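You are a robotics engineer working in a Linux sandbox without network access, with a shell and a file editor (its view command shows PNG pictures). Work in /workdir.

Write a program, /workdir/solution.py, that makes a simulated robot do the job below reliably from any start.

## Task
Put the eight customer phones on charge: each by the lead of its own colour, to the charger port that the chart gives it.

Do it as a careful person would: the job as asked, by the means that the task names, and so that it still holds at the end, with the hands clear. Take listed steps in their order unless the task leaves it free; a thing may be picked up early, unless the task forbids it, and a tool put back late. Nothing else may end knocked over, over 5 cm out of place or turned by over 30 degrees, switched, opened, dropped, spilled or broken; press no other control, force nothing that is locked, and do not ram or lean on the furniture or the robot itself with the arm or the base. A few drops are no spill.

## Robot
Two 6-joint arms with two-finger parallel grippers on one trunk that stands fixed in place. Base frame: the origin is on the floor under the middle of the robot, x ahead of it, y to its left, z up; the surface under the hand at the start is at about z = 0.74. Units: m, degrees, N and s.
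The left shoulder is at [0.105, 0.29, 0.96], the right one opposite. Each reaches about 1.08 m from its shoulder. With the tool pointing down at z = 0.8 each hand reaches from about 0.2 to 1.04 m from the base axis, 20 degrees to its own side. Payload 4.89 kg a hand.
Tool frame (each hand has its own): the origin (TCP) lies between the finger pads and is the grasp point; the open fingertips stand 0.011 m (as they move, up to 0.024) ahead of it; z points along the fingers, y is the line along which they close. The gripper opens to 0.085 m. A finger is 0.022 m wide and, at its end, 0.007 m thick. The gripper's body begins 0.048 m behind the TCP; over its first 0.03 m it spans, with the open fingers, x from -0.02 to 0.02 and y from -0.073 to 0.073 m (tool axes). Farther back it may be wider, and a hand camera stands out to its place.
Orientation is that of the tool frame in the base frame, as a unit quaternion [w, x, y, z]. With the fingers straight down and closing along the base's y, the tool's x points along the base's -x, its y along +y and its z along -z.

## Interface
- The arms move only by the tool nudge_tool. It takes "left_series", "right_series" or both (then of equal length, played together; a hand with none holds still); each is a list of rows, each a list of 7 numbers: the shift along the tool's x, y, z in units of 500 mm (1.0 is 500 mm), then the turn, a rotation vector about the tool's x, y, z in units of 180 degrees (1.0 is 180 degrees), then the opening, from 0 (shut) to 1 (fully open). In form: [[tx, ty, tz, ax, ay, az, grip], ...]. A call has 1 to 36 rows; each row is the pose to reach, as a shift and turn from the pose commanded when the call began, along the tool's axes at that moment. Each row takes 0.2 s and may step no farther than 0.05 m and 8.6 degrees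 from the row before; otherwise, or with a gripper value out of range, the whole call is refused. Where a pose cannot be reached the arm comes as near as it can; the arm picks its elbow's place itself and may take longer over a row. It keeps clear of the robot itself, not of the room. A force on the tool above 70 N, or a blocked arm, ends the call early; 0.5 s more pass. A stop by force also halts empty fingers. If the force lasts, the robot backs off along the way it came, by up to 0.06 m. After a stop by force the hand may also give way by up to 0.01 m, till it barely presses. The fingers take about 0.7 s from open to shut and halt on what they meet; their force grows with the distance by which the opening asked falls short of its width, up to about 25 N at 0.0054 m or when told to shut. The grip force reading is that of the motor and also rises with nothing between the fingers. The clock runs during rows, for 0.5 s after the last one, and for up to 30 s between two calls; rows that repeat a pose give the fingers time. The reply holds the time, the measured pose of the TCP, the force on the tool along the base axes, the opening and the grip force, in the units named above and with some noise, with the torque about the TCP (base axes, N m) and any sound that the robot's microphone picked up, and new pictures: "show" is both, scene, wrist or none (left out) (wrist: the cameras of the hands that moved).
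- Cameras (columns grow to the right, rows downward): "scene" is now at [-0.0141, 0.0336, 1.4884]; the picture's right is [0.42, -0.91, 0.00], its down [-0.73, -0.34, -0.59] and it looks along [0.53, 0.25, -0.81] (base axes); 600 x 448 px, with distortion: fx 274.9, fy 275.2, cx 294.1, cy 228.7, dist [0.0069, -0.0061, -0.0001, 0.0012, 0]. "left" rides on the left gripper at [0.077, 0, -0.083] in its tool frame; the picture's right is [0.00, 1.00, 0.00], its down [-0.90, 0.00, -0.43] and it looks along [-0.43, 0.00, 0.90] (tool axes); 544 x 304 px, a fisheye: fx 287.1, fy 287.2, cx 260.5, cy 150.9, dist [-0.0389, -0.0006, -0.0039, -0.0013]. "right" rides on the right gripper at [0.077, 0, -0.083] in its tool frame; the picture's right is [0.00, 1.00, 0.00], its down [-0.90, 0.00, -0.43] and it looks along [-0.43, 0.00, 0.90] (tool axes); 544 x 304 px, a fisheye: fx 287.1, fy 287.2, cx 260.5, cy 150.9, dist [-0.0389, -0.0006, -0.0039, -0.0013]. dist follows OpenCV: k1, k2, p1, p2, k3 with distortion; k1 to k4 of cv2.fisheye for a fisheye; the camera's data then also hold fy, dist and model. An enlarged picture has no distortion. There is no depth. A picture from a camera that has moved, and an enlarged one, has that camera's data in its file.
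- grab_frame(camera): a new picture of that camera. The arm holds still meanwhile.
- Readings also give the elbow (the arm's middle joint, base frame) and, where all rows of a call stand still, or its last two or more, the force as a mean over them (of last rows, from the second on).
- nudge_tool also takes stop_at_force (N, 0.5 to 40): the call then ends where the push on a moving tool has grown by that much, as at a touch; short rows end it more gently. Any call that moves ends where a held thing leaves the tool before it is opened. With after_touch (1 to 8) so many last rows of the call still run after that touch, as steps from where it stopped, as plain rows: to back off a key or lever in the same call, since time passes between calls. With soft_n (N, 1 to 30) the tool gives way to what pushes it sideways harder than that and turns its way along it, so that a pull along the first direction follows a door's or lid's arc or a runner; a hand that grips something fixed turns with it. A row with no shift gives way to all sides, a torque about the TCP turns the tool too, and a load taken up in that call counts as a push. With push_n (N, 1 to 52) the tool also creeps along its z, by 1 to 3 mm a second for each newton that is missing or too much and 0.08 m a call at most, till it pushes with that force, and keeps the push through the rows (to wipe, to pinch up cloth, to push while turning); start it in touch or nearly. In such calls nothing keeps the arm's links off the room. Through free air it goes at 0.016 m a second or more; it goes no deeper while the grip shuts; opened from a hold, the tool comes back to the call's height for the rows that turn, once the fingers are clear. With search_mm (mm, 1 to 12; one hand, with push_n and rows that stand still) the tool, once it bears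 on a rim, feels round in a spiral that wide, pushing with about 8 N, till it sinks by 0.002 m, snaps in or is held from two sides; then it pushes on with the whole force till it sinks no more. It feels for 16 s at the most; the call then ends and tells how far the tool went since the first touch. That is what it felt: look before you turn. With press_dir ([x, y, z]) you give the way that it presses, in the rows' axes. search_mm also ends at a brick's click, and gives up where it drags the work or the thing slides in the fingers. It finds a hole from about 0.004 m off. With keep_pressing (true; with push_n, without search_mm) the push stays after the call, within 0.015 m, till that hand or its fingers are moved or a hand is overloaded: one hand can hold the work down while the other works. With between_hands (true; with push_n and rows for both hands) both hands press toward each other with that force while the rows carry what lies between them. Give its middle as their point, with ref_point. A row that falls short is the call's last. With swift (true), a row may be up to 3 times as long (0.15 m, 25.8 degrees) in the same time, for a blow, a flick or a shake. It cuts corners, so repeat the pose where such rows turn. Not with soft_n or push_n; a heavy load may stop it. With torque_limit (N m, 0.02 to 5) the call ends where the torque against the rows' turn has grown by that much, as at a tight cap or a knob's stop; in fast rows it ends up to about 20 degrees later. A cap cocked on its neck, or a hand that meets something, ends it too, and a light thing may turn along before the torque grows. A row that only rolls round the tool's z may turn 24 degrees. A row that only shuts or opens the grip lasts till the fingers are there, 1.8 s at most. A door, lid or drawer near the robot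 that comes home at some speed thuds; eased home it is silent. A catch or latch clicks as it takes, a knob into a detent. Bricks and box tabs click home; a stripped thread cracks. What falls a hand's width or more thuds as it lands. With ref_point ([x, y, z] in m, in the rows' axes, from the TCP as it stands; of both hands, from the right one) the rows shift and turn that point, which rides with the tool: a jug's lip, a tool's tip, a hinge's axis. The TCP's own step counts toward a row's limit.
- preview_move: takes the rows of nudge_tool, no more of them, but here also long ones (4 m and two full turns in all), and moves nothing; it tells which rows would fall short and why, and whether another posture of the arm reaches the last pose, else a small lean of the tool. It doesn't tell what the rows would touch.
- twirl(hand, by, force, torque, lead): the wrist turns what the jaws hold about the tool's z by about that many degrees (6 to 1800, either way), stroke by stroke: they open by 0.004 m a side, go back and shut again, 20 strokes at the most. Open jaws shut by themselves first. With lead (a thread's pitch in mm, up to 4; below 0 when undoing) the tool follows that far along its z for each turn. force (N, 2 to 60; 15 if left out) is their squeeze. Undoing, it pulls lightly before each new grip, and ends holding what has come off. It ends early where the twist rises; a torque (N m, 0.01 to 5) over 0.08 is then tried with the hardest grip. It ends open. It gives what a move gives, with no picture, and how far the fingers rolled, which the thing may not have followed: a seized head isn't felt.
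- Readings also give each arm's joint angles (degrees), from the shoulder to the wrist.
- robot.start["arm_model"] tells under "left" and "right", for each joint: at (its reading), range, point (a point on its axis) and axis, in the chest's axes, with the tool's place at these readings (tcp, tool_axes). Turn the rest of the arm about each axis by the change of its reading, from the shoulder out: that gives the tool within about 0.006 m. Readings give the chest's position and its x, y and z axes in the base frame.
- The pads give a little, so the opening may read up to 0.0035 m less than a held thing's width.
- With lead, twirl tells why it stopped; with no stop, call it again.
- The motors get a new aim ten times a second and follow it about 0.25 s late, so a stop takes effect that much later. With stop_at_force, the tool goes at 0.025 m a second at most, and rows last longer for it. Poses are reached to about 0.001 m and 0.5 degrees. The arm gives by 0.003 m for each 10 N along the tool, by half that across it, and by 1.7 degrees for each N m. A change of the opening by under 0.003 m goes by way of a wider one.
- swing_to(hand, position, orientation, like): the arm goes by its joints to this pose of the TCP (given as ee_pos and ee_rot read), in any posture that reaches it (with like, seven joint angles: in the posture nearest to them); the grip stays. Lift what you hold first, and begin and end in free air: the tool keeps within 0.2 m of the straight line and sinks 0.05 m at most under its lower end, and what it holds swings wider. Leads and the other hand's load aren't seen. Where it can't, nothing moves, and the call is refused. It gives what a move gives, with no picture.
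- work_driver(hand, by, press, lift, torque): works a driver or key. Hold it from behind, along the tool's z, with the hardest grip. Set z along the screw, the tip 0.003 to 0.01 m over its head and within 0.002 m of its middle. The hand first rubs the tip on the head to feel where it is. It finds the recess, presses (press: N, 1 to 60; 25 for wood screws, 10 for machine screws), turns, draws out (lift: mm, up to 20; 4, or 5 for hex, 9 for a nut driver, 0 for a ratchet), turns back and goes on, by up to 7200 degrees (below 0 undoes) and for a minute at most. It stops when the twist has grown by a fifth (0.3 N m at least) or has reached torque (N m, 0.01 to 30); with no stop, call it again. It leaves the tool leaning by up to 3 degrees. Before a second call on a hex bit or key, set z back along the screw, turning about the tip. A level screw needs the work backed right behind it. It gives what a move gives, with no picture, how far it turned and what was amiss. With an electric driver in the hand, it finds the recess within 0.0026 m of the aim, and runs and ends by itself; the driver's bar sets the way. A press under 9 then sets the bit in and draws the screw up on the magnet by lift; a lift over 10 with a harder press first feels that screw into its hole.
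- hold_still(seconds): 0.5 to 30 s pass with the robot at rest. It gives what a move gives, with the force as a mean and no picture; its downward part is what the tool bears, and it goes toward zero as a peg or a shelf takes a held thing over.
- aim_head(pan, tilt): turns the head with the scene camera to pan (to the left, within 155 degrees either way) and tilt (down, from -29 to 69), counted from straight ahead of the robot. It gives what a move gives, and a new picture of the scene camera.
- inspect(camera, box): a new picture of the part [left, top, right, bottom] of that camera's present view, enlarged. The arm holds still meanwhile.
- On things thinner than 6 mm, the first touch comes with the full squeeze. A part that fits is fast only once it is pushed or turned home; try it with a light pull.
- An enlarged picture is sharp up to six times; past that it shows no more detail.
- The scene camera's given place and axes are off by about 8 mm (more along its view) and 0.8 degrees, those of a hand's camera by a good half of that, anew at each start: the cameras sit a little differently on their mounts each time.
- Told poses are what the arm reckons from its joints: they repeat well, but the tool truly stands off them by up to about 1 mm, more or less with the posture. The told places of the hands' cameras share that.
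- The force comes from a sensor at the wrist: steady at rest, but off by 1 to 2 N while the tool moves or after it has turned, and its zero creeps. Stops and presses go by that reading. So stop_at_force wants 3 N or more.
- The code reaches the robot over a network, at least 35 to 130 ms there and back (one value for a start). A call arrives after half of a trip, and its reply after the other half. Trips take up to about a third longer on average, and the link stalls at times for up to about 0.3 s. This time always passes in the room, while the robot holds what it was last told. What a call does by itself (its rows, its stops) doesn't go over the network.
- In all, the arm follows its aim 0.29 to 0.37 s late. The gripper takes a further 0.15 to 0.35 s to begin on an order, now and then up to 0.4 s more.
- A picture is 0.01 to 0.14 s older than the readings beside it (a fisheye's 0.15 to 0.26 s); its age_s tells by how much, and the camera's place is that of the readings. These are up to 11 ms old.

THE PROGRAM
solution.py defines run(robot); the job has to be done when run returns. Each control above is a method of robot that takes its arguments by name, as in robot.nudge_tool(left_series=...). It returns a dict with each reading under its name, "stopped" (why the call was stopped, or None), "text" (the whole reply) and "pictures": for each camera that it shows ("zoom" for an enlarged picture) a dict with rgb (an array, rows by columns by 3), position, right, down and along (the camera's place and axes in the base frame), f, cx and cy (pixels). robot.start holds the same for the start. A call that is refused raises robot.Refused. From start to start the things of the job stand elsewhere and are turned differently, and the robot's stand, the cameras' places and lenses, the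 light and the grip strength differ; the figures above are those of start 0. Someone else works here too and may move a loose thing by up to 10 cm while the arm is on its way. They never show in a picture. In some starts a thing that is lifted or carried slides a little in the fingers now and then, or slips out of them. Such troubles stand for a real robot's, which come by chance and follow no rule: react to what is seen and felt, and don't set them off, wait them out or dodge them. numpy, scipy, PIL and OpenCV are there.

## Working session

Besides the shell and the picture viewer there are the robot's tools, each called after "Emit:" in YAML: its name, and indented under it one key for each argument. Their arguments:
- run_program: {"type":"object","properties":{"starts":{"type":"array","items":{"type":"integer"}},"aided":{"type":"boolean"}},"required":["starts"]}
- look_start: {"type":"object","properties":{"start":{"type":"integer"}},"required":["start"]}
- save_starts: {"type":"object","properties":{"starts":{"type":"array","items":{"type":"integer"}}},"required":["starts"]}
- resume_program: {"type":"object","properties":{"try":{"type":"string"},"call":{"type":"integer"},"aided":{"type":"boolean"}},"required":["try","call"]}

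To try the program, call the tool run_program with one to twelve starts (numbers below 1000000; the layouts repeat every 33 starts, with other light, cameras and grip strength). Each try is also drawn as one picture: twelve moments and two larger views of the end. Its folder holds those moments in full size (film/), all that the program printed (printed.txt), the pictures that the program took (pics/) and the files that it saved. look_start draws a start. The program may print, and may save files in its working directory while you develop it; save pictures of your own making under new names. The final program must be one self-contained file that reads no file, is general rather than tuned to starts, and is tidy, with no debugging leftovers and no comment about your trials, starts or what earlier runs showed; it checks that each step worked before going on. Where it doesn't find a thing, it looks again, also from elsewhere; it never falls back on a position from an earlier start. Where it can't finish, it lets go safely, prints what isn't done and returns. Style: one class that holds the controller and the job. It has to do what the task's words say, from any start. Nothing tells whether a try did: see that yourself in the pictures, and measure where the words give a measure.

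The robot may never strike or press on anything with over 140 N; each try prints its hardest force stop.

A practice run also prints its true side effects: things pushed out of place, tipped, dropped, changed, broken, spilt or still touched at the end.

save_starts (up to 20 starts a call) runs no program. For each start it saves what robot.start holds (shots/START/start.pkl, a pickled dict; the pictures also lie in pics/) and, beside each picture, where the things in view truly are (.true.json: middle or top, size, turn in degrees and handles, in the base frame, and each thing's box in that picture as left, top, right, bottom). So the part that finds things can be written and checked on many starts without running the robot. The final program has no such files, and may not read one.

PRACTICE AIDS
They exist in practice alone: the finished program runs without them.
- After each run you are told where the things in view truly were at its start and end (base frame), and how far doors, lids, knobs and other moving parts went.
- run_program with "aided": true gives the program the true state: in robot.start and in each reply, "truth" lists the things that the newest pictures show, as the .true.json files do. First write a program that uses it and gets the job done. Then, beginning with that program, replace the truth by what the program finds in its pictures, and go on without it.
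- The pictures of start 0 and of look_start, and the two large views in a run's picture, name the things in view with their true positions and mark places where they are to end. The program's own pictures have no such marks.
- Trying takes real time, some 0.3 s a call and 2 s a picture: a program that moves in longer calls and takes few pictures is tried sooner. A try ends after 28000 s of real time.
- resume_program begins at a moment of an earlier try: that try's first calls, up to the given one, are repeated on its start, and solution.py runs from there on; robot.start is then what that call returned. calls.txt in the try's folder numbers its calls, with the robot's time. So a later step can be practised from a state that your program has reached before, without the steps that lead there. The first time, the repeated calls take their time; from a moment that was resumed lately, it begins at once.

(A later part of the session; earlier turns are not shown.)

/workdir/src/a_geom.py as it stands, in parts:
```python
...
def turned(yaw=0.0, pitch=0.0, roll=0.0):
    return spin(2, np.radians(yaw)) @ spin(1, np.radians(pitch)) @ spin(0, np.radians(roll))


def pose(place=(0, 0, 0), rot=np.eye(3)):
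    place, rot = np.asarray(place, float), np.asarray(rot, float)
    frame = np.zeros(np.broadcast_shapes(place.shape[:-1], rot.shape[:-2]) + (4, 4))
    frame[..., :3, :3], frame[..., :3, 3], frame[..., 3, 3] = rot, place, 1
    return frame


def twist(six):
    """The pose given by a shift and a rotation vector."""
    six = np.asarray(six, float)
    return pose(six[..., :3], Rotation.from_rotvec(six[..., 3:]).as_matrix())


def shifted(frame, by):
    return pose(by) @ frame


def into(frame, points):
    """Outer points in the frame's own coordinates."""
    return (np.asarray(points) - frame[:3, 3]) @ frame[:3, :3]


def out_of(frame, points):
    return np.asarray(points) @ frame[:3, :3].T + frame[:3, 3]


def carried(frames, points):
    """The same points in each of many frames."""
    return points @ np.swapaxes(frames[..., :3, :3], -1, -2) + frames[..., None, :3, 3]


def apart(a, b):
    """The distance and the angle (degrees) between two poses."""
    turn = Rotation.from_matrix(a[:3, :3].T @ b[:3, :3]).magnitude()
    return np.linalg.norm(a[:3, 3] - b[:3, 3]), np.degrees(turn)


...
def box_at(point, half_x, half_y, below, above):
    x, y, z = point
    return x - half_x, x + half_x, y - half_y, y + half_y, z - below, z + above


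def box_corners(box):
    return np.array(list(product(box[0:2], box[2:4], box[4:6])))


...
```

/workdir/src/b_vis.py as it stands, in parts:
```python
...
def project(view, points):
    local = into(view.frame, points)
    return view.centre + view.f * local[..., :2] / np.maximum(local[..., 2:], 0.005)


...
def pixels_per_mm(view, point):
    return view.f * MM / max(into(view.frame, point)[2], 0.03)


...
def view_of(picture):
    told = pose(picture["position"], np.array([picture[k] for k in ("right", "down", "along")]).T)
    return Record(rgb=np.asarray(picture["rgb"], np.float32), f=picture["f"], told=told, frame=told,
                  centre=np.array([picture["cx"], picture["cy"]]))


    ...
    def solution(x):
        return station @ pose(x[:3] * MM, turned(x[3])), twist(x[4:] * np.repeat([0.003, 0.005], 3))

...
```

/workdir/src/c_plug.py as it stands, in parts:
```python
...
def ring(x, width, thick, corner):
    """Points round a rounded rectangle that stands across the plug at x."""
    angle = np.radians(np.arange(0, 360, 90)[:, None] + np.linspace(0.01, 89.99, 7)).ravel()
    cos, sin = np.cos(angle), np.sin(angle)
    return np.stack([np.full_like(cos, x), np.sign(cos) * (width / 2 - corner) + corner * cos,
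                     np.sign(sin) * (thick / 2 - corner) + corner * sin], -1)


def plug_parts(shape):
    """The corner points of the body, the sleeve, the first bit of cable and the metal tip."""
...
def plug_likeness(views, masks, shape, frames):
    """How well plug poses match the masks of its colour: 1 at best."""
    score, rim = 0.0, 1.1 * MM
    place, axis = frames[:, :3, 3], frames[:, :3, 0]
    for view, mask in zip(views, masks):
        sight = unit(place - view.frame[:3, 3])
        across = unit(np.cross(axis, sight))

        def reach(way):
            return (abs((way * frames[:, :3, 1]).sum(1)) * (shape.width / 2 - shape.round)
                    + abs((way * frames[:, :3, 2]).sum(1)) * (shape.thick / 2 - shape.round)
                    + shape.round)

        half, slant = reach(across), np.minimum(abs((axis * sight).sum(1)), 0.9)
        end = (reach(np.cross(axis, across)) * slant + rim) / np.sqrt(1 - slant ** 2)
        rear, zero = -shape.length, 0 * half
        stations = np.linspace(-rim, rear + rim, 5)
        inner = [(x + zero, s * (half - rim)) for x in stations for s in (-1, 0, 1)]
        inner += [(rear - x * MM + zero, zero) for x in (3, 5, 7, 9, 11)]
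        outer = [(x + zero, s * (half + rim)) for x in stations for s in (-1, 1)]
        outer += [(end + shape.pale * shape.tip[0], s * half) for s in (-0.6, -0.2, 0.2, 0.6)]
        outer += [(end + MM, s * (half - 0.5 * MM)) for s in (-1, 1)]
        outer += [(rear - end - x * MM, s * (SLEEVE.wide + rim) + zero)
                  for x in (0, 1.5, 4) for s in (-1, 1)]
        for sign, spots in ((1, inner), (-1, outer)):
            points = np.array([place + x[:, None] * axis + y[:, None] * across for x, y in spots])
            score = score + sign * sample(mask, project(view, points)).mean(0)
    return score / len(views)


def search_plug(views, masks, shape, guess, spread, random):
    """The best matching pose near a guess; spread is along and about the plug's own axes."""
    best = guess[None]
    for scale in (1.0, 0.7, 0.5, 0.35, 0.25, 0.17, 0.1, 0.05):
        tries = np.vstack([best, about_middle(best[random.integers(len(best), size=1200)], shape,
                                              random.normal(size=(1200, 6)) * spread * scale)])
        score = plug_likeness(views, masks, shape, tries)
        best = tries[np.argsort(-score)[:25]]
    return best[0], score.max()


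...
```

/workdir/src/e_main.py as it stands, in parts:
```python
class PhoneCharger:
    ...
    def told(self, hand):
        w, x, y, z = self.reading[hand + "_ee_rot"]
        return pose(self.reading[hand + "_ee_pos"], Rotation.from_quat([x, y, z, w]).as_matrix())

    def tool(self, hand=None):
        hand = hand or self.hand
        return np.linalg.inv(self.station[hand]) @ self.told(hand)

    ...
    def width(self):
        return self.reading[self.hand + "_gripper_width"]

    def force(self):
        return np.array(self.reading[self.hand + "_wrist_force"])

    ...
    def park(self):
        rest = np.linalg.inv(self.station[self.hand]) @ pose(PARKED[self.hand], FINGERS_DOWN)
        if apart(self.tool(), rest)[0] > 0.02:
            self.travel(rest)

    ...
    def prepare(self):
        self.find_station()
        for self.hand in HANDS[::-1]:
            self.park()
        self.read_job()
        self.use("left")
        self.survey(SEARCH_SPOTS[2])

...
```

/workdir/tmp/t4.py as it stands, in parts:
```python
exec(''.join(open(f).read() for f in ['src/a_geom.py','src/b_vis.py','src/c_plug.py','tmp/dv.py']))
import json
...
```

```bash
    def line_up(self, end, plug):
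        """Measures a plug from close by and ends hovering at it. Gives the grip, or None."""
        views, grip = [], self.choose_grip(end, plug)
        for _ in range(4):
            if grip is None:
                return None
            if grip.hand != self.hand:
                views = []
            self.use(grip.hand)
            hover, middle = hovering(grip.tool), out_of(plug, [-end.shape.length / 2, 0, 0])
            main = unit(middle - out_of(hover, HAND_CAMERA))
            if all(unit(middle - view.frame[:3, 3]) @ main > 0.9 for view in views):
                sights = self.sights(5, 42)
                sights = sights[np.argsort(-abs(sights @ unit(np.cross(main, plug[:3, 0]))))]
                cost, frame = min((self.viewpoint(self.hand, middle, sights[:count], distance,
                                                  (0.17, 0.55), hover) for count, distance
                                   in ((60, 0.2), (100, 0.28))), key=lambda option: np.isinf(option[0]))
                if np.isinf(cost):
                    return None
                self.travel(frame, opening=grip.width + 0.024)
                views.append(self.look_at_desk(middle, 0.04))
            self.travel(hover, opening=grip.width + 0.014)
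            views.append(self.look_at_desk(middle, 0.034))
            plug, share = measure_plug(views[-3:], end.label, end.shape, plug, self.random)
            if share < 0.5:
                return None
            grip = self.choose_grip(end, plug, views[-3:])
            if grip and grip.hand == self.hand:
                distance, angle = apart(hovering(grip.tool), hover)
                if distance < 0.02 and angle < 20:
                    return grip
        return None

    def holding(self):
        return abs(self.width() - self.held.width) < 2.2 * MM

    def pick(self, end):
        """Finds the plug and takes it."""
        for plug in self.search(end):
            grip = self.line_up(end, plug)
            if grip:
                break
        else:
            raise RuntimeError("it was not found where it can be gripped")
        end.near = end.other.near = grip.plug[:3, 3]
        self.glide(shifted(grip.tool, 0.016 * UP), opening=grip.opening)
        before = self.force()
        self.glide(grip.tool, grip.tool, step=0.007)
        if self.force()[2] - before[2] > 6:
            raise RuntimeError("a finger came down on something")
        self.held = grip
        self.set_fingers(0.0)
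        if not self.holding():
            raise RuntimeError("the fingers did not close on it")

    def carry(self, end, stops, goal):
        """Brings the held plug by these places to the goal, lifting a loose lead clear first."""
        here = self.tool()[:3, 3]
        ways = [[here + 0.04 * UP, *stops]]
        if not end.other.seated:
            ways = []
            for height, wide in product((0.38, 0.33, 0.27), (0.24, 0.19)):
                way = [here[:2]]
                if here[0] > -0.04:
                    side = np.copysign(wide, here[1])
                    way += [(min(here[0], 0.2), side), (-0.1, side)]
                ways.append([here + 0.04 * UP, *(np.append(p, height) for p in way), *stops])
        self.travel(goal, ways, step=0.035)
        if not self.holding():
            raise RuntimeError("it slipped out of the fingers")

    def lay_out(self, end):
        """Puts the held plug down flat in front of the charger, ready for a better grip."""
        grip, hand, tied = self.held, self.hand, end.other.seated
        x, y, yaw, roll = grid(np.arange(-0.24, -0.08, 0.03), np.arange(-0.24, 0.2, 0.03),
                               range(0, 360, 20), (0, 180)).T
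        plugs = pose(np.c_[x, y, 0 * x + end.shape.thick / 2], turned(yaw, 0, roll))
        on_edge = abs(grip.held[1, 1]) < 0.7
        square = end.shape.width == end.shape.thick
        banks = (0,) if not on_edge else (90,) if square else (30, -30)
        tools = np.vstack([plugs @ pose(rot=turned(roll=bank)) @ np.linalg.inv(grip.held)
                           for bank in banks])
        plugs = np.vstack([plugs] * len(banks))
        lowest = carried(tools, finger_corners(grip.width + 0.01))[..., 2].min(1)
        tools = shifted(tools, np.maximum(1.2 * MM - lowest, 0)[:, None] * UP)
        trail = -0.06 if tied else -0.3
        cover = self.clutter(carried(plugs, grid(np.linspace(trail, 0.02, 16), (-0.02, 0, 0.02), [0])),
                             end.label).mean(1)
        cost = 20 * cover + self.effort(hand, tools)
        cost[self.room(hand, np.array([tools, hovering(tools)]), grip.width + 0.014)[0].min(0) < 0] = np.inf
        if tied:
            slack = np.linalg.norm(carried(plugs, np.array([[-0.07, 0, 0]]))[:, 0, :2]
                                   - end.other.socket[:2], axis=1)
            cost += np.where(slack > 0.17, np.inf, 20 * abs(slack - 0.13))
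        options = []
        for k in np.argsort(cost)[:np.isfinite(cost).sum()][:400]:
            after = self.choose_grip(end, plugs[k])
            if after and after.direct:
                options.append((cost[k] + after.cost, k))
            if len(options) > 12:
                break
        if not options:
            raise RuntimeError("there is no room to lay it out")
        plug, tool = plugs[min(options)[1]], tools[min(options)[1]]
        place = tool[:3, 3] + 0.03 * UP
        self.carry(end, [place] if tied else [place + 0.3 * UP - 0.27 * plug[:3, 0], place],
                   shifted(tool, 0.01 * UP))
        end.near, end.other.near = plug[:3, 3], out_of(plug, [-0.25, 0, 0])
        self.glide(tool, step=0.005)
        self.release(0.014, hovering(tool))

    def release(self, gap, away):
        self.set_fingers(self.held.width + gap)
        self.held = None
        self.glide(away, step=0.02)

    def landing(self, end):
        """A bare place near the port where the lead's loose end can come down."""
        bearing = np.arange(130, 251, 10)
        ways = turned(bearing)[:, :, 0]
        spots = carried(pose(end.socket * [1, 1, 0], turned(bearing)),
                        grid(np.linspace(0.09, 0.22, 8), np.linspace(-0.04, 0.04, 5), [0]))
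        cost = 8 * self.clutter(spots, end.label).mean(1) + abs(bearing - 200) / 60
        return end.socket * [1, 1, 0] + 0.24 * ways[cost.argmin()]

    def check_hold(self, end):
        """Measures again how the plug sits in the fingers."""
        tool, shape, grip = self.tool(), end.shape, self.held
        view = self.look(out_of(tool @ grip.held, [-shape.length / 2, 0, 0]), 0.026)
        pinched = abs(grip.held[1, :3]) > 0.7
        spread = np.append(np.where(pinched, 0.2, [1.5, 0.5, 0.5]) * MM,
                           np.where(pinched, 0.05, [0.04, 0.015, 0.015]))
        fits = [fit_plug([view], shape, tool @ grip.held @ pose([slide * MM, 0, 0]), spread)
                for slide in (0, -2.5, 2.5, -5, 5)]
        plug, share = max(fits, key=lambda fit: fit[1] - 0.01 * apart(fit[0], tool @ grip.held)[0] / MM)
        if share > 0.55:
            grip.held = np.linalg.inv(tool) @ plug

    def push_home(self, end, seat):
        """Pushes the held plug into its socket and tells whether it went home."""
        self.check_hold(end)
        home, tip = seat @ np.linalg.inv(self.held.held), end.shape.tip[0]

        def height():
            return (self.tool() @ self.held.held)[2, 3] - seat[2, 3]

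        def is_home():
            return "snap" in self.reading["text"] and height() < 3 * MM

        above = shifted(home, (tip + 3 * MM) * UP)
        self.glide(shifted(home, height() * UP), above, above, step=0.015)
        self.glide(shifted(home, -0.012 * UP), step=0.002, stop_at_force=14)
        if is_home():
            return True
        self.glide(shifted(home, (tip + MM) * UP), step=0.004)
        self.play([shifted(home, (tip + MM) * UP)] * 3, push_n=18, search_mm=4,
                  press_dir=(-home[2, :3]).tolist())
        return is_home()

    def insert(self, end):
        """Carries the held plug to its socket, plugs it in and lets go."""
        grip = self.held
        before, home = self.approach(end, grip.held)
        way = (self.seat_costs(self.hand, end, grip.held, grip.width)
               + 0.3 * self.effort(self.hand, home)).argmin()
        front = before[way][:3, 3]
        if end.other.seated:
            here = self.tool()[:3, 3]
            stops = [np.array([min(here[0], -0.06), min(here[1], front[1] - 0.04), 0.14]),
                     np.array([0.0, min(front[1], end.other.socket[1]) - 0.07, 0.2])]
        else:
            landing = self.landing(end)
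            end.other.near = (3 * landing + end.socket) / 4
            stops = [landing + 0.3 * UP, (2 * landing + front) / 3 + 0.13 * UP]
        self.carry(end, stops, before[way])
        for _ in range(3):
            if self.push_home(end, end.seats[way]):
                end.seated = True
                self.release(0.008, self.tool() @ pose([0, 0, -0.04]))
                return
            self.glide(shifted(self.tool(), (front[2] - self.tool()[2, 3]) * UP), before[way], step=0.01)
            if not self.holding():
                break
        raise RuntimeError("it did not go into its socket")

    def plug_in(self, end):
        for _ in range(6):
            try:
                self.pick(end)
                if self.held.direct:
                    self.insert(end)
                    return True
                self.lay_out(end)
            except (RuntimeError, self.robot.Refused) as trouble:
                print(f"The {end.colour} {end.name} plug: {trouble}.")
                self.recover(end)
        return False

    def recover(self, end):
        if self.held and self.holding() and self.tool()[2, 3] > 0.05:
            self.lay_out(end)
        elif self.held:
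            self.release(0.014, shifted(self.tool(), 0.03 * UP))
        else:
            self.glide(shifted(self.tool(), 0.03 * UP))

    def prepare(self):
        self.find_station()
        for self.hand in HANDS[::-1]:
            self.park()
        self.read_job()
        self.use("left")
        self.survey(SEARCH_SPOTS[2])

    def run(self):
        self.prepare()
        for end in self.ends:
            if end.name == "charger" or end.other.seated:
                self.plug_in(end)
        self.park()


def run(robot):
    PhoneCharger(robot).run()
E
python - <<'E'
s=open('/workdir/src/a_geom.py').read()
s=s.replace("TRUNK = ","HAND_CAMERA_AXES = np.array([[0.0, -0.903, -0.4297], [1.0, 0.0, 0.0], [0.0, -0.4297, 0.903]])\nTRUNK = ")
open('/workdir/src/a_geom.py','w').write(s)
import pickle; d=pickle.load(open('/workdir/shots/0/start.pkl','rb')); print([p['model'] for p in d['pictures'].values()], list(d))
E
```

```text
['radial', 'fisheye', 'fisheye'] ['stopped', 'text', 'clock', 'left_ee_pos', 'left_ee_rot', 'left_wrist_force', 'left_wrist_torque', 'left_gripper_width', 'left_grip_force', 'left_joint angles', 'left_elbow', 'right_ee_pos', 'right_ee_rot', 'right_wrist_force', 'right_wrist_torque', 'right_gripper_width', 'right_grip_force', 'right_joint angles', 'right_elbow', 'chest position', 'chest axes', 'head pan, tilt', 'pictures', 'arm_model']
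```

```bash
cd /workdir; cat > tmp/fake.py <<'E'
import pickle,sys,time
class Fake:
    class Refused(Exception): pass
    def __init__(s,n,seed=0):
        s.start=pickle.load(open(f'/workdir/shots/{n}/start.pkl','rb')); S,T=pickle.load(open('/workdir/tmp/layouts.pkl','rb'))[n]
        s.rnd=np.random.default_rng(n+seed*100); s.S=pose(S[:3,3]+[0.002,0.005,0],turned(s.rnd.uniform(-2,2))); s.clock=0; s.pics=0; s.calls=0; s.heard=''
        s.T={h:pose(s.start[h+'_ee_pos'],Rotation.from_quat(np.roll(s.start[h+'_ee_rot'],-1)).as_matrix()) for h in HANDS}; s.w={h:.085 for h in HANDS}; s.held=None
        s.mount={h:twist(s.rnd.normal(size=6)*[.003,.003,.003,.004,.004,.004]) for h in (*HANDS,'scene')}; s.lens=dict(s.start['pictures']); s.P={}; s.seated=set()
        s.chart='blue red green yellow orange pink white purple'.split()
        for c,d in dict(red=(.22,.2),blue=(.14,.2),yellow=(.03,.21),green=(-.12,.16),white=(-.1,-.15),orange=(.03,-.19),purple=(.13,-.19),pink=(.22,-.16)).items():
            a,b=T.get(c+' charger plug'),T.get(c+' phone plug')
            if a and b:
                pa,pb=[into(s.S,t['centre']) for t in (a,b)]; v=pb-pa; yaw=np.degrees(np.arctan2(v[1],v[0]))-np.sign(d[1])*90
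            else:
                yaw=-np.sign(d[1])*90+s.rnd.uniform(-40,40); pa=np.array([*d,0])+s.rnd.uniform(-.015,.015,3); pb=pa+.038*turned(yaw+np.sign(d[1])*90)[:,0]
            for nm,p in (('charger',pa),('phone',pb)): s.P[c,nm]=pose([*p[:2],s.shape(c,nm).thick/2],turned(yaw))@pose([.012,0,0])
    def shape(s,c,nm): return PLUGS['usb' if nm=='charger' else COLOURS[c].plug]
    def socket(s,c,nm): return PORTS[s.chart.index(c)] if nm=='charger' else SLOTS[list(COLOURS).index(c)]+COLOURS[c].height*UP
    def reply(s,stopped=None):
        r=dict(stopped=stopped,text=s.heard,clock=round(s.clock,1),pictures={}); s.heard=''; s.calls+=1
        for h in HANDS: r.update({h+'_ee_pos':s.T[h][:3,3].round(4),h+'_ee_rot':np.roll(Rotation.from_matrix(s.T[h][:3,:3]).as_quat(),1).round(3),h+'_gripper_width':s.w[h],h+'_wrist_force':[0,0,0],h+'_wrist_torque':[0,0,0],h+'_grip_force':0})
        return r
    def aim_head(s,pan,tilt):
        R=turned(pan,tilt); s.lens['scene']=dict(s.lens['scene'],along=R[:,0],right=-R[:,1],down=-R[:,2]); r=s.reply(); r['pictures']['scene']=s.lens['scene']; return r
    def hold_still(s,seconds): s.clock+=seconds; return s.reply()
    def nudge_tool(s,left_series=None,right_series=None,**kw):
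        h='left' if left_series else 'right'; rows=np.array(left_series or right_series); assert len(rows)<=36 and 0<=rows[:,6].min() and rows[:,6].max()<=1
        F=[s.T[h]]+[s.T[h]@twist(r[:6]*[.5,.5,.5,np.pi,np.pi,np.pi]) for r in rows]; stopped=None
        for a,b in zip(F,F[1:]):
            d,g=apart(a,b); assert d<=.05 and g<=8.6,(d,g)
        s.T[h]=F[-1]; s.clock+=.2*len(rows)+.8; T=np.linalg.inv(s.S)@s.T[h]; w=rows[-1,6]*.085
        if s.held and s.held[0]==h:
            _,k,G=s.held; s.P[k]=T@G; d=s.P[k][:3,3]-s.socket(*k); o=(k[0],'phone' if k[1]=='charger' else 'charger')
            if np.hypot(*d[:2])<.002 and d[2]<-.002: s.T[h]=shifted(s.T[h],-d); s.P[k]=shifted(s.P[k],-d); s.heard='heard: snap'; stopped='force'; s.seated.add(k)
            if d[2]>.01: s.seated.discard(k)
            if w>s.w[h]:
                s.held=None; s.w[h]=w
                if k not in s.seated: s.P[k]=pose([*s.P[k][:2,3],s.shape(*k).thick/2],turned(np.degrees(np.arctan2(s.P[k][1,0],s.P[k][0,0]))))
                if o not in s.seated and k in s.seated:
                    y=s.rnd.uniform(175,230); e=s.rnd.random()<.3; s.P[o]=pose(s.socket(*k)*[1,1,0]+turned(y)[:,0]*s.rnd.uniform(.12,.17)+UP*(s.shape(*o).width if e else s.shape(*o).thick)/2,turned(y+s.rnd.uniform(-20,20),0,90*e))
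                elif o not in s.seated: s.P[o]=s.P[k]@pose([-.3,0,0],turned(180))
        else:
            s.w[h]=w
            for k,P in s.P.items():
                if w<.001 and np.linalg.norm(into(T,out_of(P,[-.013,0,0]))-[0,0,.02])<.008:
                    G=np.linalg.inv(T)@P; s.held=(h,k,G); s.w[h]=s.shape(*k).width if abs(G[1,1])>.7 else s.shape(*k).thick; s.clock+=1
        return s.reply(stopped)
    def inspect(s,camera,box):
        s.pics+=1; L=s.lens[camera]; told=view_of(L).told if camera=='scene' else s.T[camera]@pose(HAND_CAMERA,HAND_CAMERA_AXES)
        assert min(box)>=0 and box[2]<=L['rgb'].shape[1] and box[3]<=L['rgb'].shape[0],box
        c=(np.array(box,float).reshape(2,2)-[L['cx'],L['cy']])/L['f']
        if camera!='scene': r=np.linalg.norm(c,axis=1,keepdims=True); c*=np.tan(r*(1+.04*r*r))/r
        f=544/(c[1]-c[0]).max(); cen=272-f*c.mean(0); v=Record(f=f,centre=cen,frame=np.linalg.inv(s.S)@told@s.mount[camera]); im=np.zeros((544,544,3),np.uint8); im[:]=WOOD
        def fill(P,col):
            if into(v.frame,P)[:,2].min()>.02: cv2.fillConvexPoly(im,cv2.convexHull((project(v,P)*16).astype(np.int32)),col,cv2.LINE_AA,4)
        for k,P in s.P.items():
            if k in s.seated: continue
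            sh=s.shape(*k)
            for part in [*plug_parts(sh)[:2],np.vstack([ring(x,.0036,.0036,.0018) for x in (-.02,-.1)])]: fill(out_of(P,part),COLOURS[k[0]].rgb)
        for p,c in zip(ICONS,s.chart): fill(box_corners(box_at(p,.005,.01,.015,.015)),COLOURS[c].rgb)
        for p,c in zip(SLOTS,COLOURS.values()): fill(box_corners(box_at(p,c.half,.005,0,c.height)),c.rgb)
        fill(box_corners(CHARGER),(50,50,50))
        for p in LAMPS: fill(p+ring(0,.0028,.0028,.0014)[:,::-1],(90,255,120))
        for k in s.seated:
            for part in plug_parts(s.shape(*k))[:2]: fill(out_of(s.P[k],part),[.8*c for c in COLOURS[k[0]].rgb])
        return dict(stopped=None,text='',pictures=dict(zoom=dict(rgb=cv2.GaussianBlur(im,(0,0),.8),position=told[:3,3],right=told[:3,0],down=told[:3,1],along=told[:3,2],f=f,cx=cen[0],cy=cen[1])))
E
cat > src/z_dev.py <<'E'


import pickle, time, functools, traceback, zlib
np.set_printoptions(suppress=True, linewidth=200)
SAVE = True
def E(F): return '(%.1f %.1f %.1f | %.0f %.0f %.0f)' % (*F[:3, 3] * 1000, *(Rotation.from_matrix(F[:3, :3] @ turned(0, 0.001)).as_euler('ZYX', degrees=True)))
def D(A, B): G = np.linalg.inv(A) @ B; return '(%.1f %.1f %.1f | %.1f %.1f %.1f)' % (*G[:3, 3] * 1000, *np.degrees(Rotation.from_matrix(G[:3, :3]).as_rotvec()))
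class Counted:
    def __init__(s, r): s.r, s.n = r, 0
    def __getattr__(s, k):
        a = getattr(s.r, k)
        if k in ('start', 'Refused'): return a
        def f(**kw): s.n += 1; return a(**kw)
        return f
class Dev(PhoneCharger):
    def __init__(s, robot):
        global JOB; JOB = s; s.t0 = time.time(); s.npic = 0; s.notes = []
        super().__init__(Counted(robot))
    def log(s, *a): print('[%d %.0f %.0f]' % (s.robot.n, s.reading['clock'], time.time() - s.t0), *a, flush=True)
    def play(s, frames, opening=None, **o):
        r = super().play(frames, opening, **o)
        extra = [l for l in s.reading['text'].split('\n') if l and not l.startswith(('left_', 'right_', 'clock', 'chest', 'head p', 'left joints', 'right joints'))]
        s.log('  mv', s.hand[0], len(frames), E(s.tool() @ pose(rot=FINGERS_DOWN)), 'err', ((s.tool() - frames[-1])[:3, 3] * 1000).round(1), 'F', s.force(), 'w %.1f' % (s.width() * 1000), r or '', *extra)
        return r
    def look(s, *a, **k):
        v = super().look(*a, **k); s.npic += 1; v.n = s.npic; v.tool = s.tool(); v.width = s.width(); s.keep(v); return v
    def look_at_desk(s, *a, **k):
        v = super().look_at_desk(*a, **k); s.keep(v); return v
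    def keep(s, v):
        if SAVE: open('v%03d.pkz' % v.n, 'wb').write(zlib.compress(pickle.dumps(dict(vars(v), rgb=v.rgb.astype(np.uint8))), 1))
    def survey(s, *a, **k):
        v = super().survey(*a, **k); s.log('survey', a[0].round(2), v and v.n); return v
    def calibrate(s):
        super().calibrate(); s.log('calibrated', s.hand, D(np.eye(4), s.station[s.hand]), D(np.eye(4), s.mount[s.hand]))
    def line_up(s, end, plug):
        s.log('line up', end.colour, end.name, E(plug)); g = super().line_up(end, plug)
        s.log('GRIP', g and '%s direct %d slope %d side %d width %.0f open %.0f crowd %.2f short %.1f bank %.0f cost %.1f' % (g.hand, g.direct, g.slope, g.side, g.width * 1000, g.opening * 1000, g.crowd, g.short * 1000, g.bank, g.cost)); return g
    def plug_in(s, end):
        s.log('=====', end.colour, end.name)
        if SAVE: open('state%03d.pkz' % s.robot.n, 'wb').write(zlib.compress(pickle.dumps(dict({k: v for k, v in vars(s).items() if k not in ('robot', 'table', 't0')}, lenses={k: dict(l, rgb=0 * l['rgb']) for k, l in s.lenses.items()}, surveys=[Record(**dict(vars(v), rgb=np.zeros(v.rgb.shape, np.uint8))) for v in s.surveys]))))
        r = super().plug_in(end); s.log('DONE' if r else 'FAILED', end.colour, end.name); return r
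    def lay_out(s, end): s.log('lay out'); s.notes.append('lay:' + end.colour[:2] + end.name[0]); return super().lay_out(end)
    def push_home(s, end, seat):
        r = super().push_home(end, seat); s.log('PUSH', r, D(seat, s.tool() @ s.held.held))
        if not r: s.notes.append('MISS:' + end.colour[:2] + end.name[0])
        return r
    def check_hold(s, end):
        old = s.held.held; FITS.clear(); r = super().check_hold(end); s.log('hold v%d' % s.npic, D(old, s.held.held), np.round(FITS, 2)); mark([s.npic], end.shape, s.tool() @ s.held.held); return r
    def recover(s, end): s.notes.append('TROUBLE:' + end.colour[:2] + end.name[0]); return super().recover(end)
FITS = []; MARKS = []
def mark(ns, shape, F):
    MARKS.append((ns, vars(shape), F))
    if SAVE: pickle.dump(MARKS, open('marks.pkl', 'wb'))
def spy(name, show):
    f = globals()[name]
    def g(*a, **k): r = f(*a, **k); show(r, *a); return r
    globals()[name] = g
spy('fit_plug', lambda r, *a: FITS.append(r[1]))
spy('measure_plug', lambda r, vs, l, sh, *a: (JOB.log('measured', [v.n for v in vs], E(r[0]), '%.2f' % r[1]), mark([v.n for v in vs], sh, r[0])))
spy('spot_plugs', lambda r, v, l, sh, *a: r and JOB.log(' spotted v%d w%.0f' % (v.n, sh.width * 1000), *['%.2f%s' % (q, E(F)) for q, F in r]))
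spy('adjust', lambda r, si, *a: JOB.log(' adjust', [len(x[1]) for x in si], '%.2f' % r[2], D(np.eye(4), r[0]), D(np.eye(4), r[1])))
spy('name_colours', lambda r, *a: JOB.log('colours', *r[0], '%.2f' % r[1]))
def run(robot):
    job = Dev(robot)
    try: main(job)
    except Exception: print(traceback.format_exc()); job.notes.append('CRASH')
    print(' ' * 1900); job.log('END seated', sum(e.seated for e in job.ends), 'pics', job.npic, *job.notes)
def main(job): job.run()
E
cat > tmp/sim.py <<'E'
import glob,sys
exec(compile(''.join(open(f).read() for f in sorted(glob.glob('/workdir/src/[a-z]_*.py'))),'/workdir/tmp/all.py','exec'))
exec(open('/workdir/tmp/fake.py').read())
SAVE=False
for n in sys.argv[1:]:
    print('START',n); run(Fake(int(n)%33,int(n)//33))
E
cat src/[a-z]_*.py > tmp/all.py; time python tmp/sim.py 0 > tmp/o.txt; grep -v '^ *$' tmp/o.txt | cut -c1-170 | head -90
```

```text
START 0
[1 3 2]   mv r 11 (-110.0 -540.0 460.0 | 0 0 0) err [0. 0. 0.] F [0 0 0] w 85.0 
[2 5 2]   mv l 8 (-150.0 200.0 640.0 | 0 0 0) err [0. 0. 0.] F [0 0 0] w 85.0 
[3 5 2] colours blue red green yellow orange pink white purple 0.00
[4 5 2] colours red blue yellow green white orange purple pink 0.00
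[5 9 2]   mv l 12 (65.1 -11.0 315.0 | -31 23 -12) err [ 0.  0. -0.] F [0 0 0] w 85.0 
[6 9 2]  adjust [8] 0.01 (524.2 196.1 740.3 | 0.0 0.0 0.8) (-0.0 0.0 -0.0 | 0.0 0.0 -0.0)
[7 11 2]   mv l 9 (-2.5 27.6 122.6 | -30 -22 19) err [-0. -0. -0.] F [0 0 0] w 85.0 
[8 11 2]  adjust [8, 4] 0.01 (526.8 196.3 740.3 | 0.0 0.0 0.6) (0.9 1.5 -0.2 | -0.1 0.0 0.2)
[9 14 2]   mv l 9 (16.5 12.3 147.3 | 30 -15 7) err [-0.  0.  0.] F [0 0 0] w 85.0 
[10 14 2]  adjust [8, 4, 4] 0.01 (527.0 195.0 740.1 | 0.0 0.0 0.6) (-0.3 2.0 0.2 | -0.1 0.1 0.2)
[11 16 2]   mv l 6 (35.0 80.9 177.7 | 50 6 8) err [ 0. -0. -0.] F [0 0 0] w 85.0 
[12 16 2]  adjust [8, 4, 4, 5] 0.00 (527.0 195.0 740.0 | 0.0 0.0 0.6) (-0.4 1.8 0.3 | -0.1 0.1 0.3)
[13 18 2]   mv l 6 (7.6 96.9 131.0 | 34 11 -21) err [-0. -0. -0.] F [0 0 0] w 85.0 
[14 18 2]  adjust [8, 4, 4, 5, 6] 0.00 (527.0 195.0 740.0 | 0.0 0.0 0.6) (-0.4 1.9 0.3 | -0.1 0.1 0.3)
[14 18 2] calibrated left (527.0 195.0 740.0 | 0.0 0.0 0.6) (-0.4 1.9 0.3 | -0.1 0.1 0.3)
[15 20 2]   mv l 7 (-126.6 -10.7 302.9 | 25 17 -20) err [0. 0. 0.] F [0 0 0] w 85.0 
[16 20 2] survey [-0.19  0.    0.  ] 8
[16 20 2] ===== red charger
[17 22 2]   mv l 7 (-51.4 159.9 294.7 | -7 19 -2) err [ 0. -0. -0.] F [0 0 0] w 85.0 
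[18 22 2] survey [-0.09  0.21  0.  ] 9
[19 24 2]   mv l 7 (196.8 199.3 300.3 | -7 12 8) err [-0.  0. -0.] F [0 0 0] w 85.0 
[20 24 2] survey [0.19 0.21 0.  ] 10
[20 24 2]  spotted v10 w13 0.72(256.5 223.3 3.3 | -65 28 100) 0.73(215.8 239.0 -0.2 | 80 34 82) 0.67(226.3 203.9 9.9 | -97 -38 92)
[20 24 3]  spotted v10 w17 0.73(258.3 225.5 -1.4 | -62 29 102) 0.75(216.3 239.7 -2.1 | 79 37 76) 0.56(230.9 227.1 -2.9 | 73 37 73)
[20 24 3] line up red charger (216.3 239.7 -2.1 | 79 37 76)
[21 27 3]   mv l 10 (158.4 235.2 93.3 | 53 -14 3) err [ 0. -0.  0.] F [0 0 0] w 33.0 
[23 29 3]   mv l 7 (207.8 223.1 76.2 | 85 -11 -7) err [0. 0. 0.] F [0 0 0] w 23.0 
[24 29 3] measured [11, 12] (225.4 207.0 6.8 | -18 56 96) 0.30
[24 29 3] GRIP None
[24 29 3] line up red charger (258.3 225.5 -1.4 | -62 29 102)
[25 31 3]   mv l 2 (214.7 202.4 89.5 | 90 -12 -5) err [-0. -0.  0.] F [0 0 0] w 33.0 
[27 32 3]   mv l 5 (251.6 222.7 75.9 | 116 -12 -7) err [-0. -0.  0.] F [0 0 0] w 23.0 
[28 32 3] measured [13, 14] (258.3 222.7 7.7 | -71 -8 98) 0.39
[28 32 3] GRIP None
[29 37 3]   mv l 19 (-220.3 252.2 301.1 | 7 19 20) err [-0.  0.  0.] F [0 0 0] w 85.0 
[30 37 4] survey [-0.26  0.24  0.  ] 15
[31 41 4]   mv l 14 (236.1 -22.5 297.3 | -69 17 16) err [-0. -0.  0.] F [0 0 0] w 85.0 
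[32 41 4] survey [0.25 0.   0.  ] 16
[33 43 4]   mv l 10 (-25.3 -270.6 299.0 | -88 15 11) err [-0. -0. -0.] F [0 0 0] w 85.0 
[34 43 4] survey [-0.08 -0.24  0.  ] 17
[35 45 4]   mv l 6 (161.4 -265.3 301.3 | -92 13 16) err [-0.  0.  0.] F [0 0 0] w 85.0 
[36 45 4] survey [ 0.19 -0.23  0.  ] 18
[37 48 4]   mv l 10 (-228.8 -307.4 295.6 | -103 16 -4) err [-0. -0. -0.] F [0 0 0] w 85.0 
[38 48 4] survey [-0.26 -0.27  0.  ] 19
[39 50 4]   mv l 7 (-210.9 -72.8 288.3 | -101 29 -9) err [ 0. -0. -0.] F [0 0 0] w 85.0 
[40 50 4] survey [-0.19  0.    0.  ] 20
The red charger plug: it was not found where it can be gripped.
[41 51 4]   mv l 1 (-210.9 -72.8 318.3 | -101 29 -9) err [0. 0. 0.] F [0 0 0] w 85.0 
[41 51 4]  spotted v10 w13 0.71(256.4 222.4 3.7 | -68 22 102) 0.74(216.6 239.0 -2.3 | 79 34 73) 0.67(226.9 204.0 11.2 | -95 -39 86)
[41 51 4]  spotted v10 w17 0.74(257.3 222.7 1.6 | -64 29 110) 0.70(215.6 241.4 -2.2 | 83 30 77) 0.55(231.1 226.9 -1.7 | 69 35 77)
[41 51 4] line up red charger (257.3 222.7 1.6 | -64 29 110)
[42 56 4]   mv l 17 (170.8 195.5 79.8 | -59 3 -1) err [ 0.  0. -0.] F [0 0 0] w 33.0 
[44 57 4]   mv l 3 (250.3 221.7 76.3 | -67 12 7) err [0. 0. 0.] F [0 0 0] w 23.0 
[45 57 5] measured [21, 22] (262.3 222.2 -1.3 | -66 1 125) 0.46
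[45 57 5] GRIP None
[46 60 5]   mv l 10 (-24.0 173.7 290.9 | -66 22 -1) err [-0.  0. -0.] F [0 0 0] w 85.0 
[47 60 5] survey [-0.09  0.21  0.  ] 23
[48 62 5]   mv l 5 (160.5 155.0 295.7 | -73 17 2) err [-0.  0. -0.] F [0 0 0] w 85.0 
[49 62 5] survey [0.19 0.21 0.  ] 24
[49 62 5]  spotted v24 w13 0.73(257.2 224.1 2.2 | -64 29 95) 0.75(216.0 238.6 0.8 | 79 36 76) 0.69(231.2 226.4 -3.8 | 64 43 77)
[49 62 5]  spotted v24 w17 0.78(259.2 222.3 10.5 | -74 -25 75) 0.71(215.4 240.5 -0.6 | 83 33 78) 0.61(230.4 209.4 2.7 | -53 20 87)
[49 62 5] line up red charger (259.2 222.3 10.5 | -74 -25 75)
[49 62 5] GRIP None
[49 62 5] line up red charger (215.4 240.5 -0.6 | 83 33 78)
[50 64 5]   mv l 7 (129.7 210.9 72.4 | -70 7 6) err [ 0. -0. -0.] F [0 0 0] w 33.0 
[52 65 5]   mv l 4 (207.5 218.9 76.2 | -91 15 7) err [-0.  0.  0.] F [0 0 0] w 23.0 
[53 65 6] measured [25, 26] (225.7 207.1 5.5 | -66 -0 1) 0.85
[54 67 6]   mv l 5 (224.3 208.3 75.8 | -66 12 1) err [-0. -0. -0.] F [0 0 0] w 31.0 
[55 67 6] measured [25, 26, 27] (225.8 207.2 5.6 | -66 -0 1) 0.85
[55 67 6] GRIP left direct 0 slope 102 side -1 width 17 open 31 crowd -0.01 short 0.0 bank 1 cost 7.8
[56 68 6]   mv l 2 (222.2 214.6 42.6 | -66 12 1) err [0. 0. 0.] F [0 0 0] w 31.0 
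[57 70 6]   mv l 4 (222.2 214.6 26.6 | -66 12 1) err [0. 0. 0.] F [0 0 0] w 31.0 
[58 72 6]   mv l 1 (222.2 214.6 26.6 | -66 12 1) err [0. 0. 0.] F [0 0 0] w 17.0 
[58 72 6] lay out
[60 82 7]   mv l 40 (-118.6 -22.0 36.2 | -100 12 -0) err [-0.1 -0.   0. ] F [0 0 0] w 17.0 
[61 83 7]   mv l 3 (-118.6 -22.0 26.2 | -100 12 -0) err [-0.1 -0.   0. ] F [0 0 0] w 17.0 
[62 84 7]   mv l 1 (-118.6 -22.0 26.2 | -100 12 -0) err [-0.1 -0.   0. ] F [0 0 0] w 31.0 
[63 85 7]   mv l 3 (-119.7 -28.5 75.5 | -100 12 -0) err [0. 0. 0.] F [0 0 0] w 31.0 
[64 88 7]   mv l 7 (-123.6 -57.2 299.2 | -107 19 17) err [-0.  0.  0.] F [0 0 0] w 85.0 
[65 88 7] survey [-0.12 -0.03  0.  ] 28
[65 88 7]  spotted v28 w13 0.50(-115.9 -5.9 4.6 | -100 -18 93)
[65 88 7]  spotted v28 w17 0.89(-120.0 -30.1 5.2 | -100 11 -13)
[65 88 7] line up red charger (-120.0 -30.1 5.2 | -100 11 -13)
[66 94 7]   mv l 26 (-127.3 18.3 95.8 | 37 20 -10) err [ 0. -0. -0.] F [0 0 0] w 41.0 
[68 96 7]   mv l 9 (-107.3 10.5 72.7 | 88 37 10) err [-0.  0. -0.] F [0 0 0] w 31.0 
[69 96 8] measured [29, 30] (-120.0 -30.2 5.7 | -100 0 1) 0.97
[69 96 8] GRIP left direct 1 slope 42 side 1 width 17 open 31 crowd -0.01 short 0.0 bank 1 cost 0.4
[70 98 8]   mv l 3 (-115.8 -3.9 41.6 | 79 48 -2) err [-0. -0.  0.] F [0 0 0] w 31.0 
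[71 99 8]   mv l 4 (-115.8 -3.9 25.6 | 79 48 -2) err [-0. -0.  0.] F [0 0 0] w 31.0 
real	1m13.471s
user	1m12.660s
sys	0m1.328s
```

```bash
cd /workdir; python - <<'E'
s=open('src/c_plug.py').read()
s=s.replace('''        score = plug_likeness(views, masks, shape, tries)
''','''        lowest = carried(tries, body)[..., 2].min(1)
        score = (plug_likeness(views, masks, shape, tries) - 0.25 * tries[:, 2, 0] ** 2
                 - np.maximum(-30 * (lowest + MM), np.minimum(4 * abs(lowest), 0.06)))
''').replace('''    best = guess[None]
''','''    best, body = guess[None], plug_parts(shape)[0][::3]
''')
s=s.replace('''    score, rim = 0.0, 1.1 * MM
    place, axis = frames[:, :3, 3], frames[:, :3, 0]
    for view, mask in zip(views, masks):
''','''    score, place, axis = 0.0, frames[:, :3, 3], frames[:, :3, 0]
    for view, mask in zip(views, masks):
        rim = max(1.1, 2.2 / pixels_per_mm(view, place[0])) * MM
''').replace("stations = np.linspace(-rim, rear + rim, 5)","stations = np.linspace(-MM, rear + MM, 5)").replace("s * (half - rim)) for x in stations for s in (-1, 0, 1)]","s * (half - MM)) for x in stations for s in (-1, -0.5, 0.5, 1)]")
open('src/c_plug.py','w').write(s)
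s=open('tmp/fake.py').read()
s=s.replace("im=np.zeros((544,544,3),np.uint8)","im=np.zeros((1632,1632,3),np.uint8)").replace("(project(v,P)*16)","((project(v,P)*3+1)*16)").replace("cv2.LINE_AA,4","8,4").replace("cv2.GaussianBlur(im,(0,0),.8)","cv2.GaussianBlur(cv2.resize(im,(544,544),interpolation=cv2.INTER_AREA),(0,0),.8)")
open('tmp/fake.py','w').write(s)
E
cat src/[a-z]_*.py > tmp/all.py; (python tmp/sim.py 0 5 > tmp/o.txt & python tmp/sim.py 1 8 > tmp/o2.txt; wait); grep -h 'START\|^The\|END\|Error\|File' tmp/o.txt tmp/o2.txt | uniq -c | cut -c1-400
```

```text
      1 START 0
      1 The red charger plug: it was not found where it can be gripped.
      1 The white phone plug: there is no room to lay it out.
      1 [401 689 47] END seated 16 pics 109 TROUBLE:rec lay:rec lay:blc lay:yec lay:yep lay:grc lay:grp lay:whc lay:whp TROUBLE:whp lay:orp
      1 START 5
      1 The red charger plug: it was not found where it can be gripped.
      1 [413 694 49] END seated 16 pics 111 TROUBLE:rec lay:rec lay:rep lay:blc lay:blp lay:yec lay:yep lay:grc lay:grp lay:orp lay:pic
      1 START 1
      1 The blue phone plug: there is no room to lay it out.
      1 The pink phone plug: there is no room to lay it out.
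      1 [401 678 43] END seated 16 pics 105 lay:rec lay:rep lay:blc lay:blp TROUBLE:blp lay:blp lay:yec lay:grp lay:orp lay:puc lay:pip TROUBLE:pip lay:pip
      1 START 8
      1 The purple phone plug: there is no room to lay it out.
      1 [403 673 41] END seated 16 pics 104 lay:rec lay:rep lay:blc lay:yec lay:yep lay:grc lay:grp lay:orp lay:pup TROUBLE:pup lay:pup lay:pip
```

```bash
cd /workdir; cat > tmp/main.py <<'E'
def main(job):
    old = job.play
    def play(*a, **k):
        if job.reading['clock'] > 330: raise TimeoutError
        return old(*a, **k)
    job.play = play
    job.prepare()
    for k in (3, 4, 0, 1): job.survey(SEARCH_SPOTS[k])
    for end in job.ends[:4]:
        if not job.plug_in(end): break
        job.look(np.array([0.02, 0.09, 0.1]), 0.2, 'scene')
    job.park(); job.look(np.array([0.02, 0.09, 0.1]), 0.2, 'scene')
E
cat > mk.sh <<'E'
cd /workdir; cat src/[a-z]_*.py > tmp/all.py; cat tmp/all.py "$@" > solution.py; python -m py_compile solution.py; rm -rf __pycache__
E
sh mk.sh tmp/main.py
```

```text
(no output)
```

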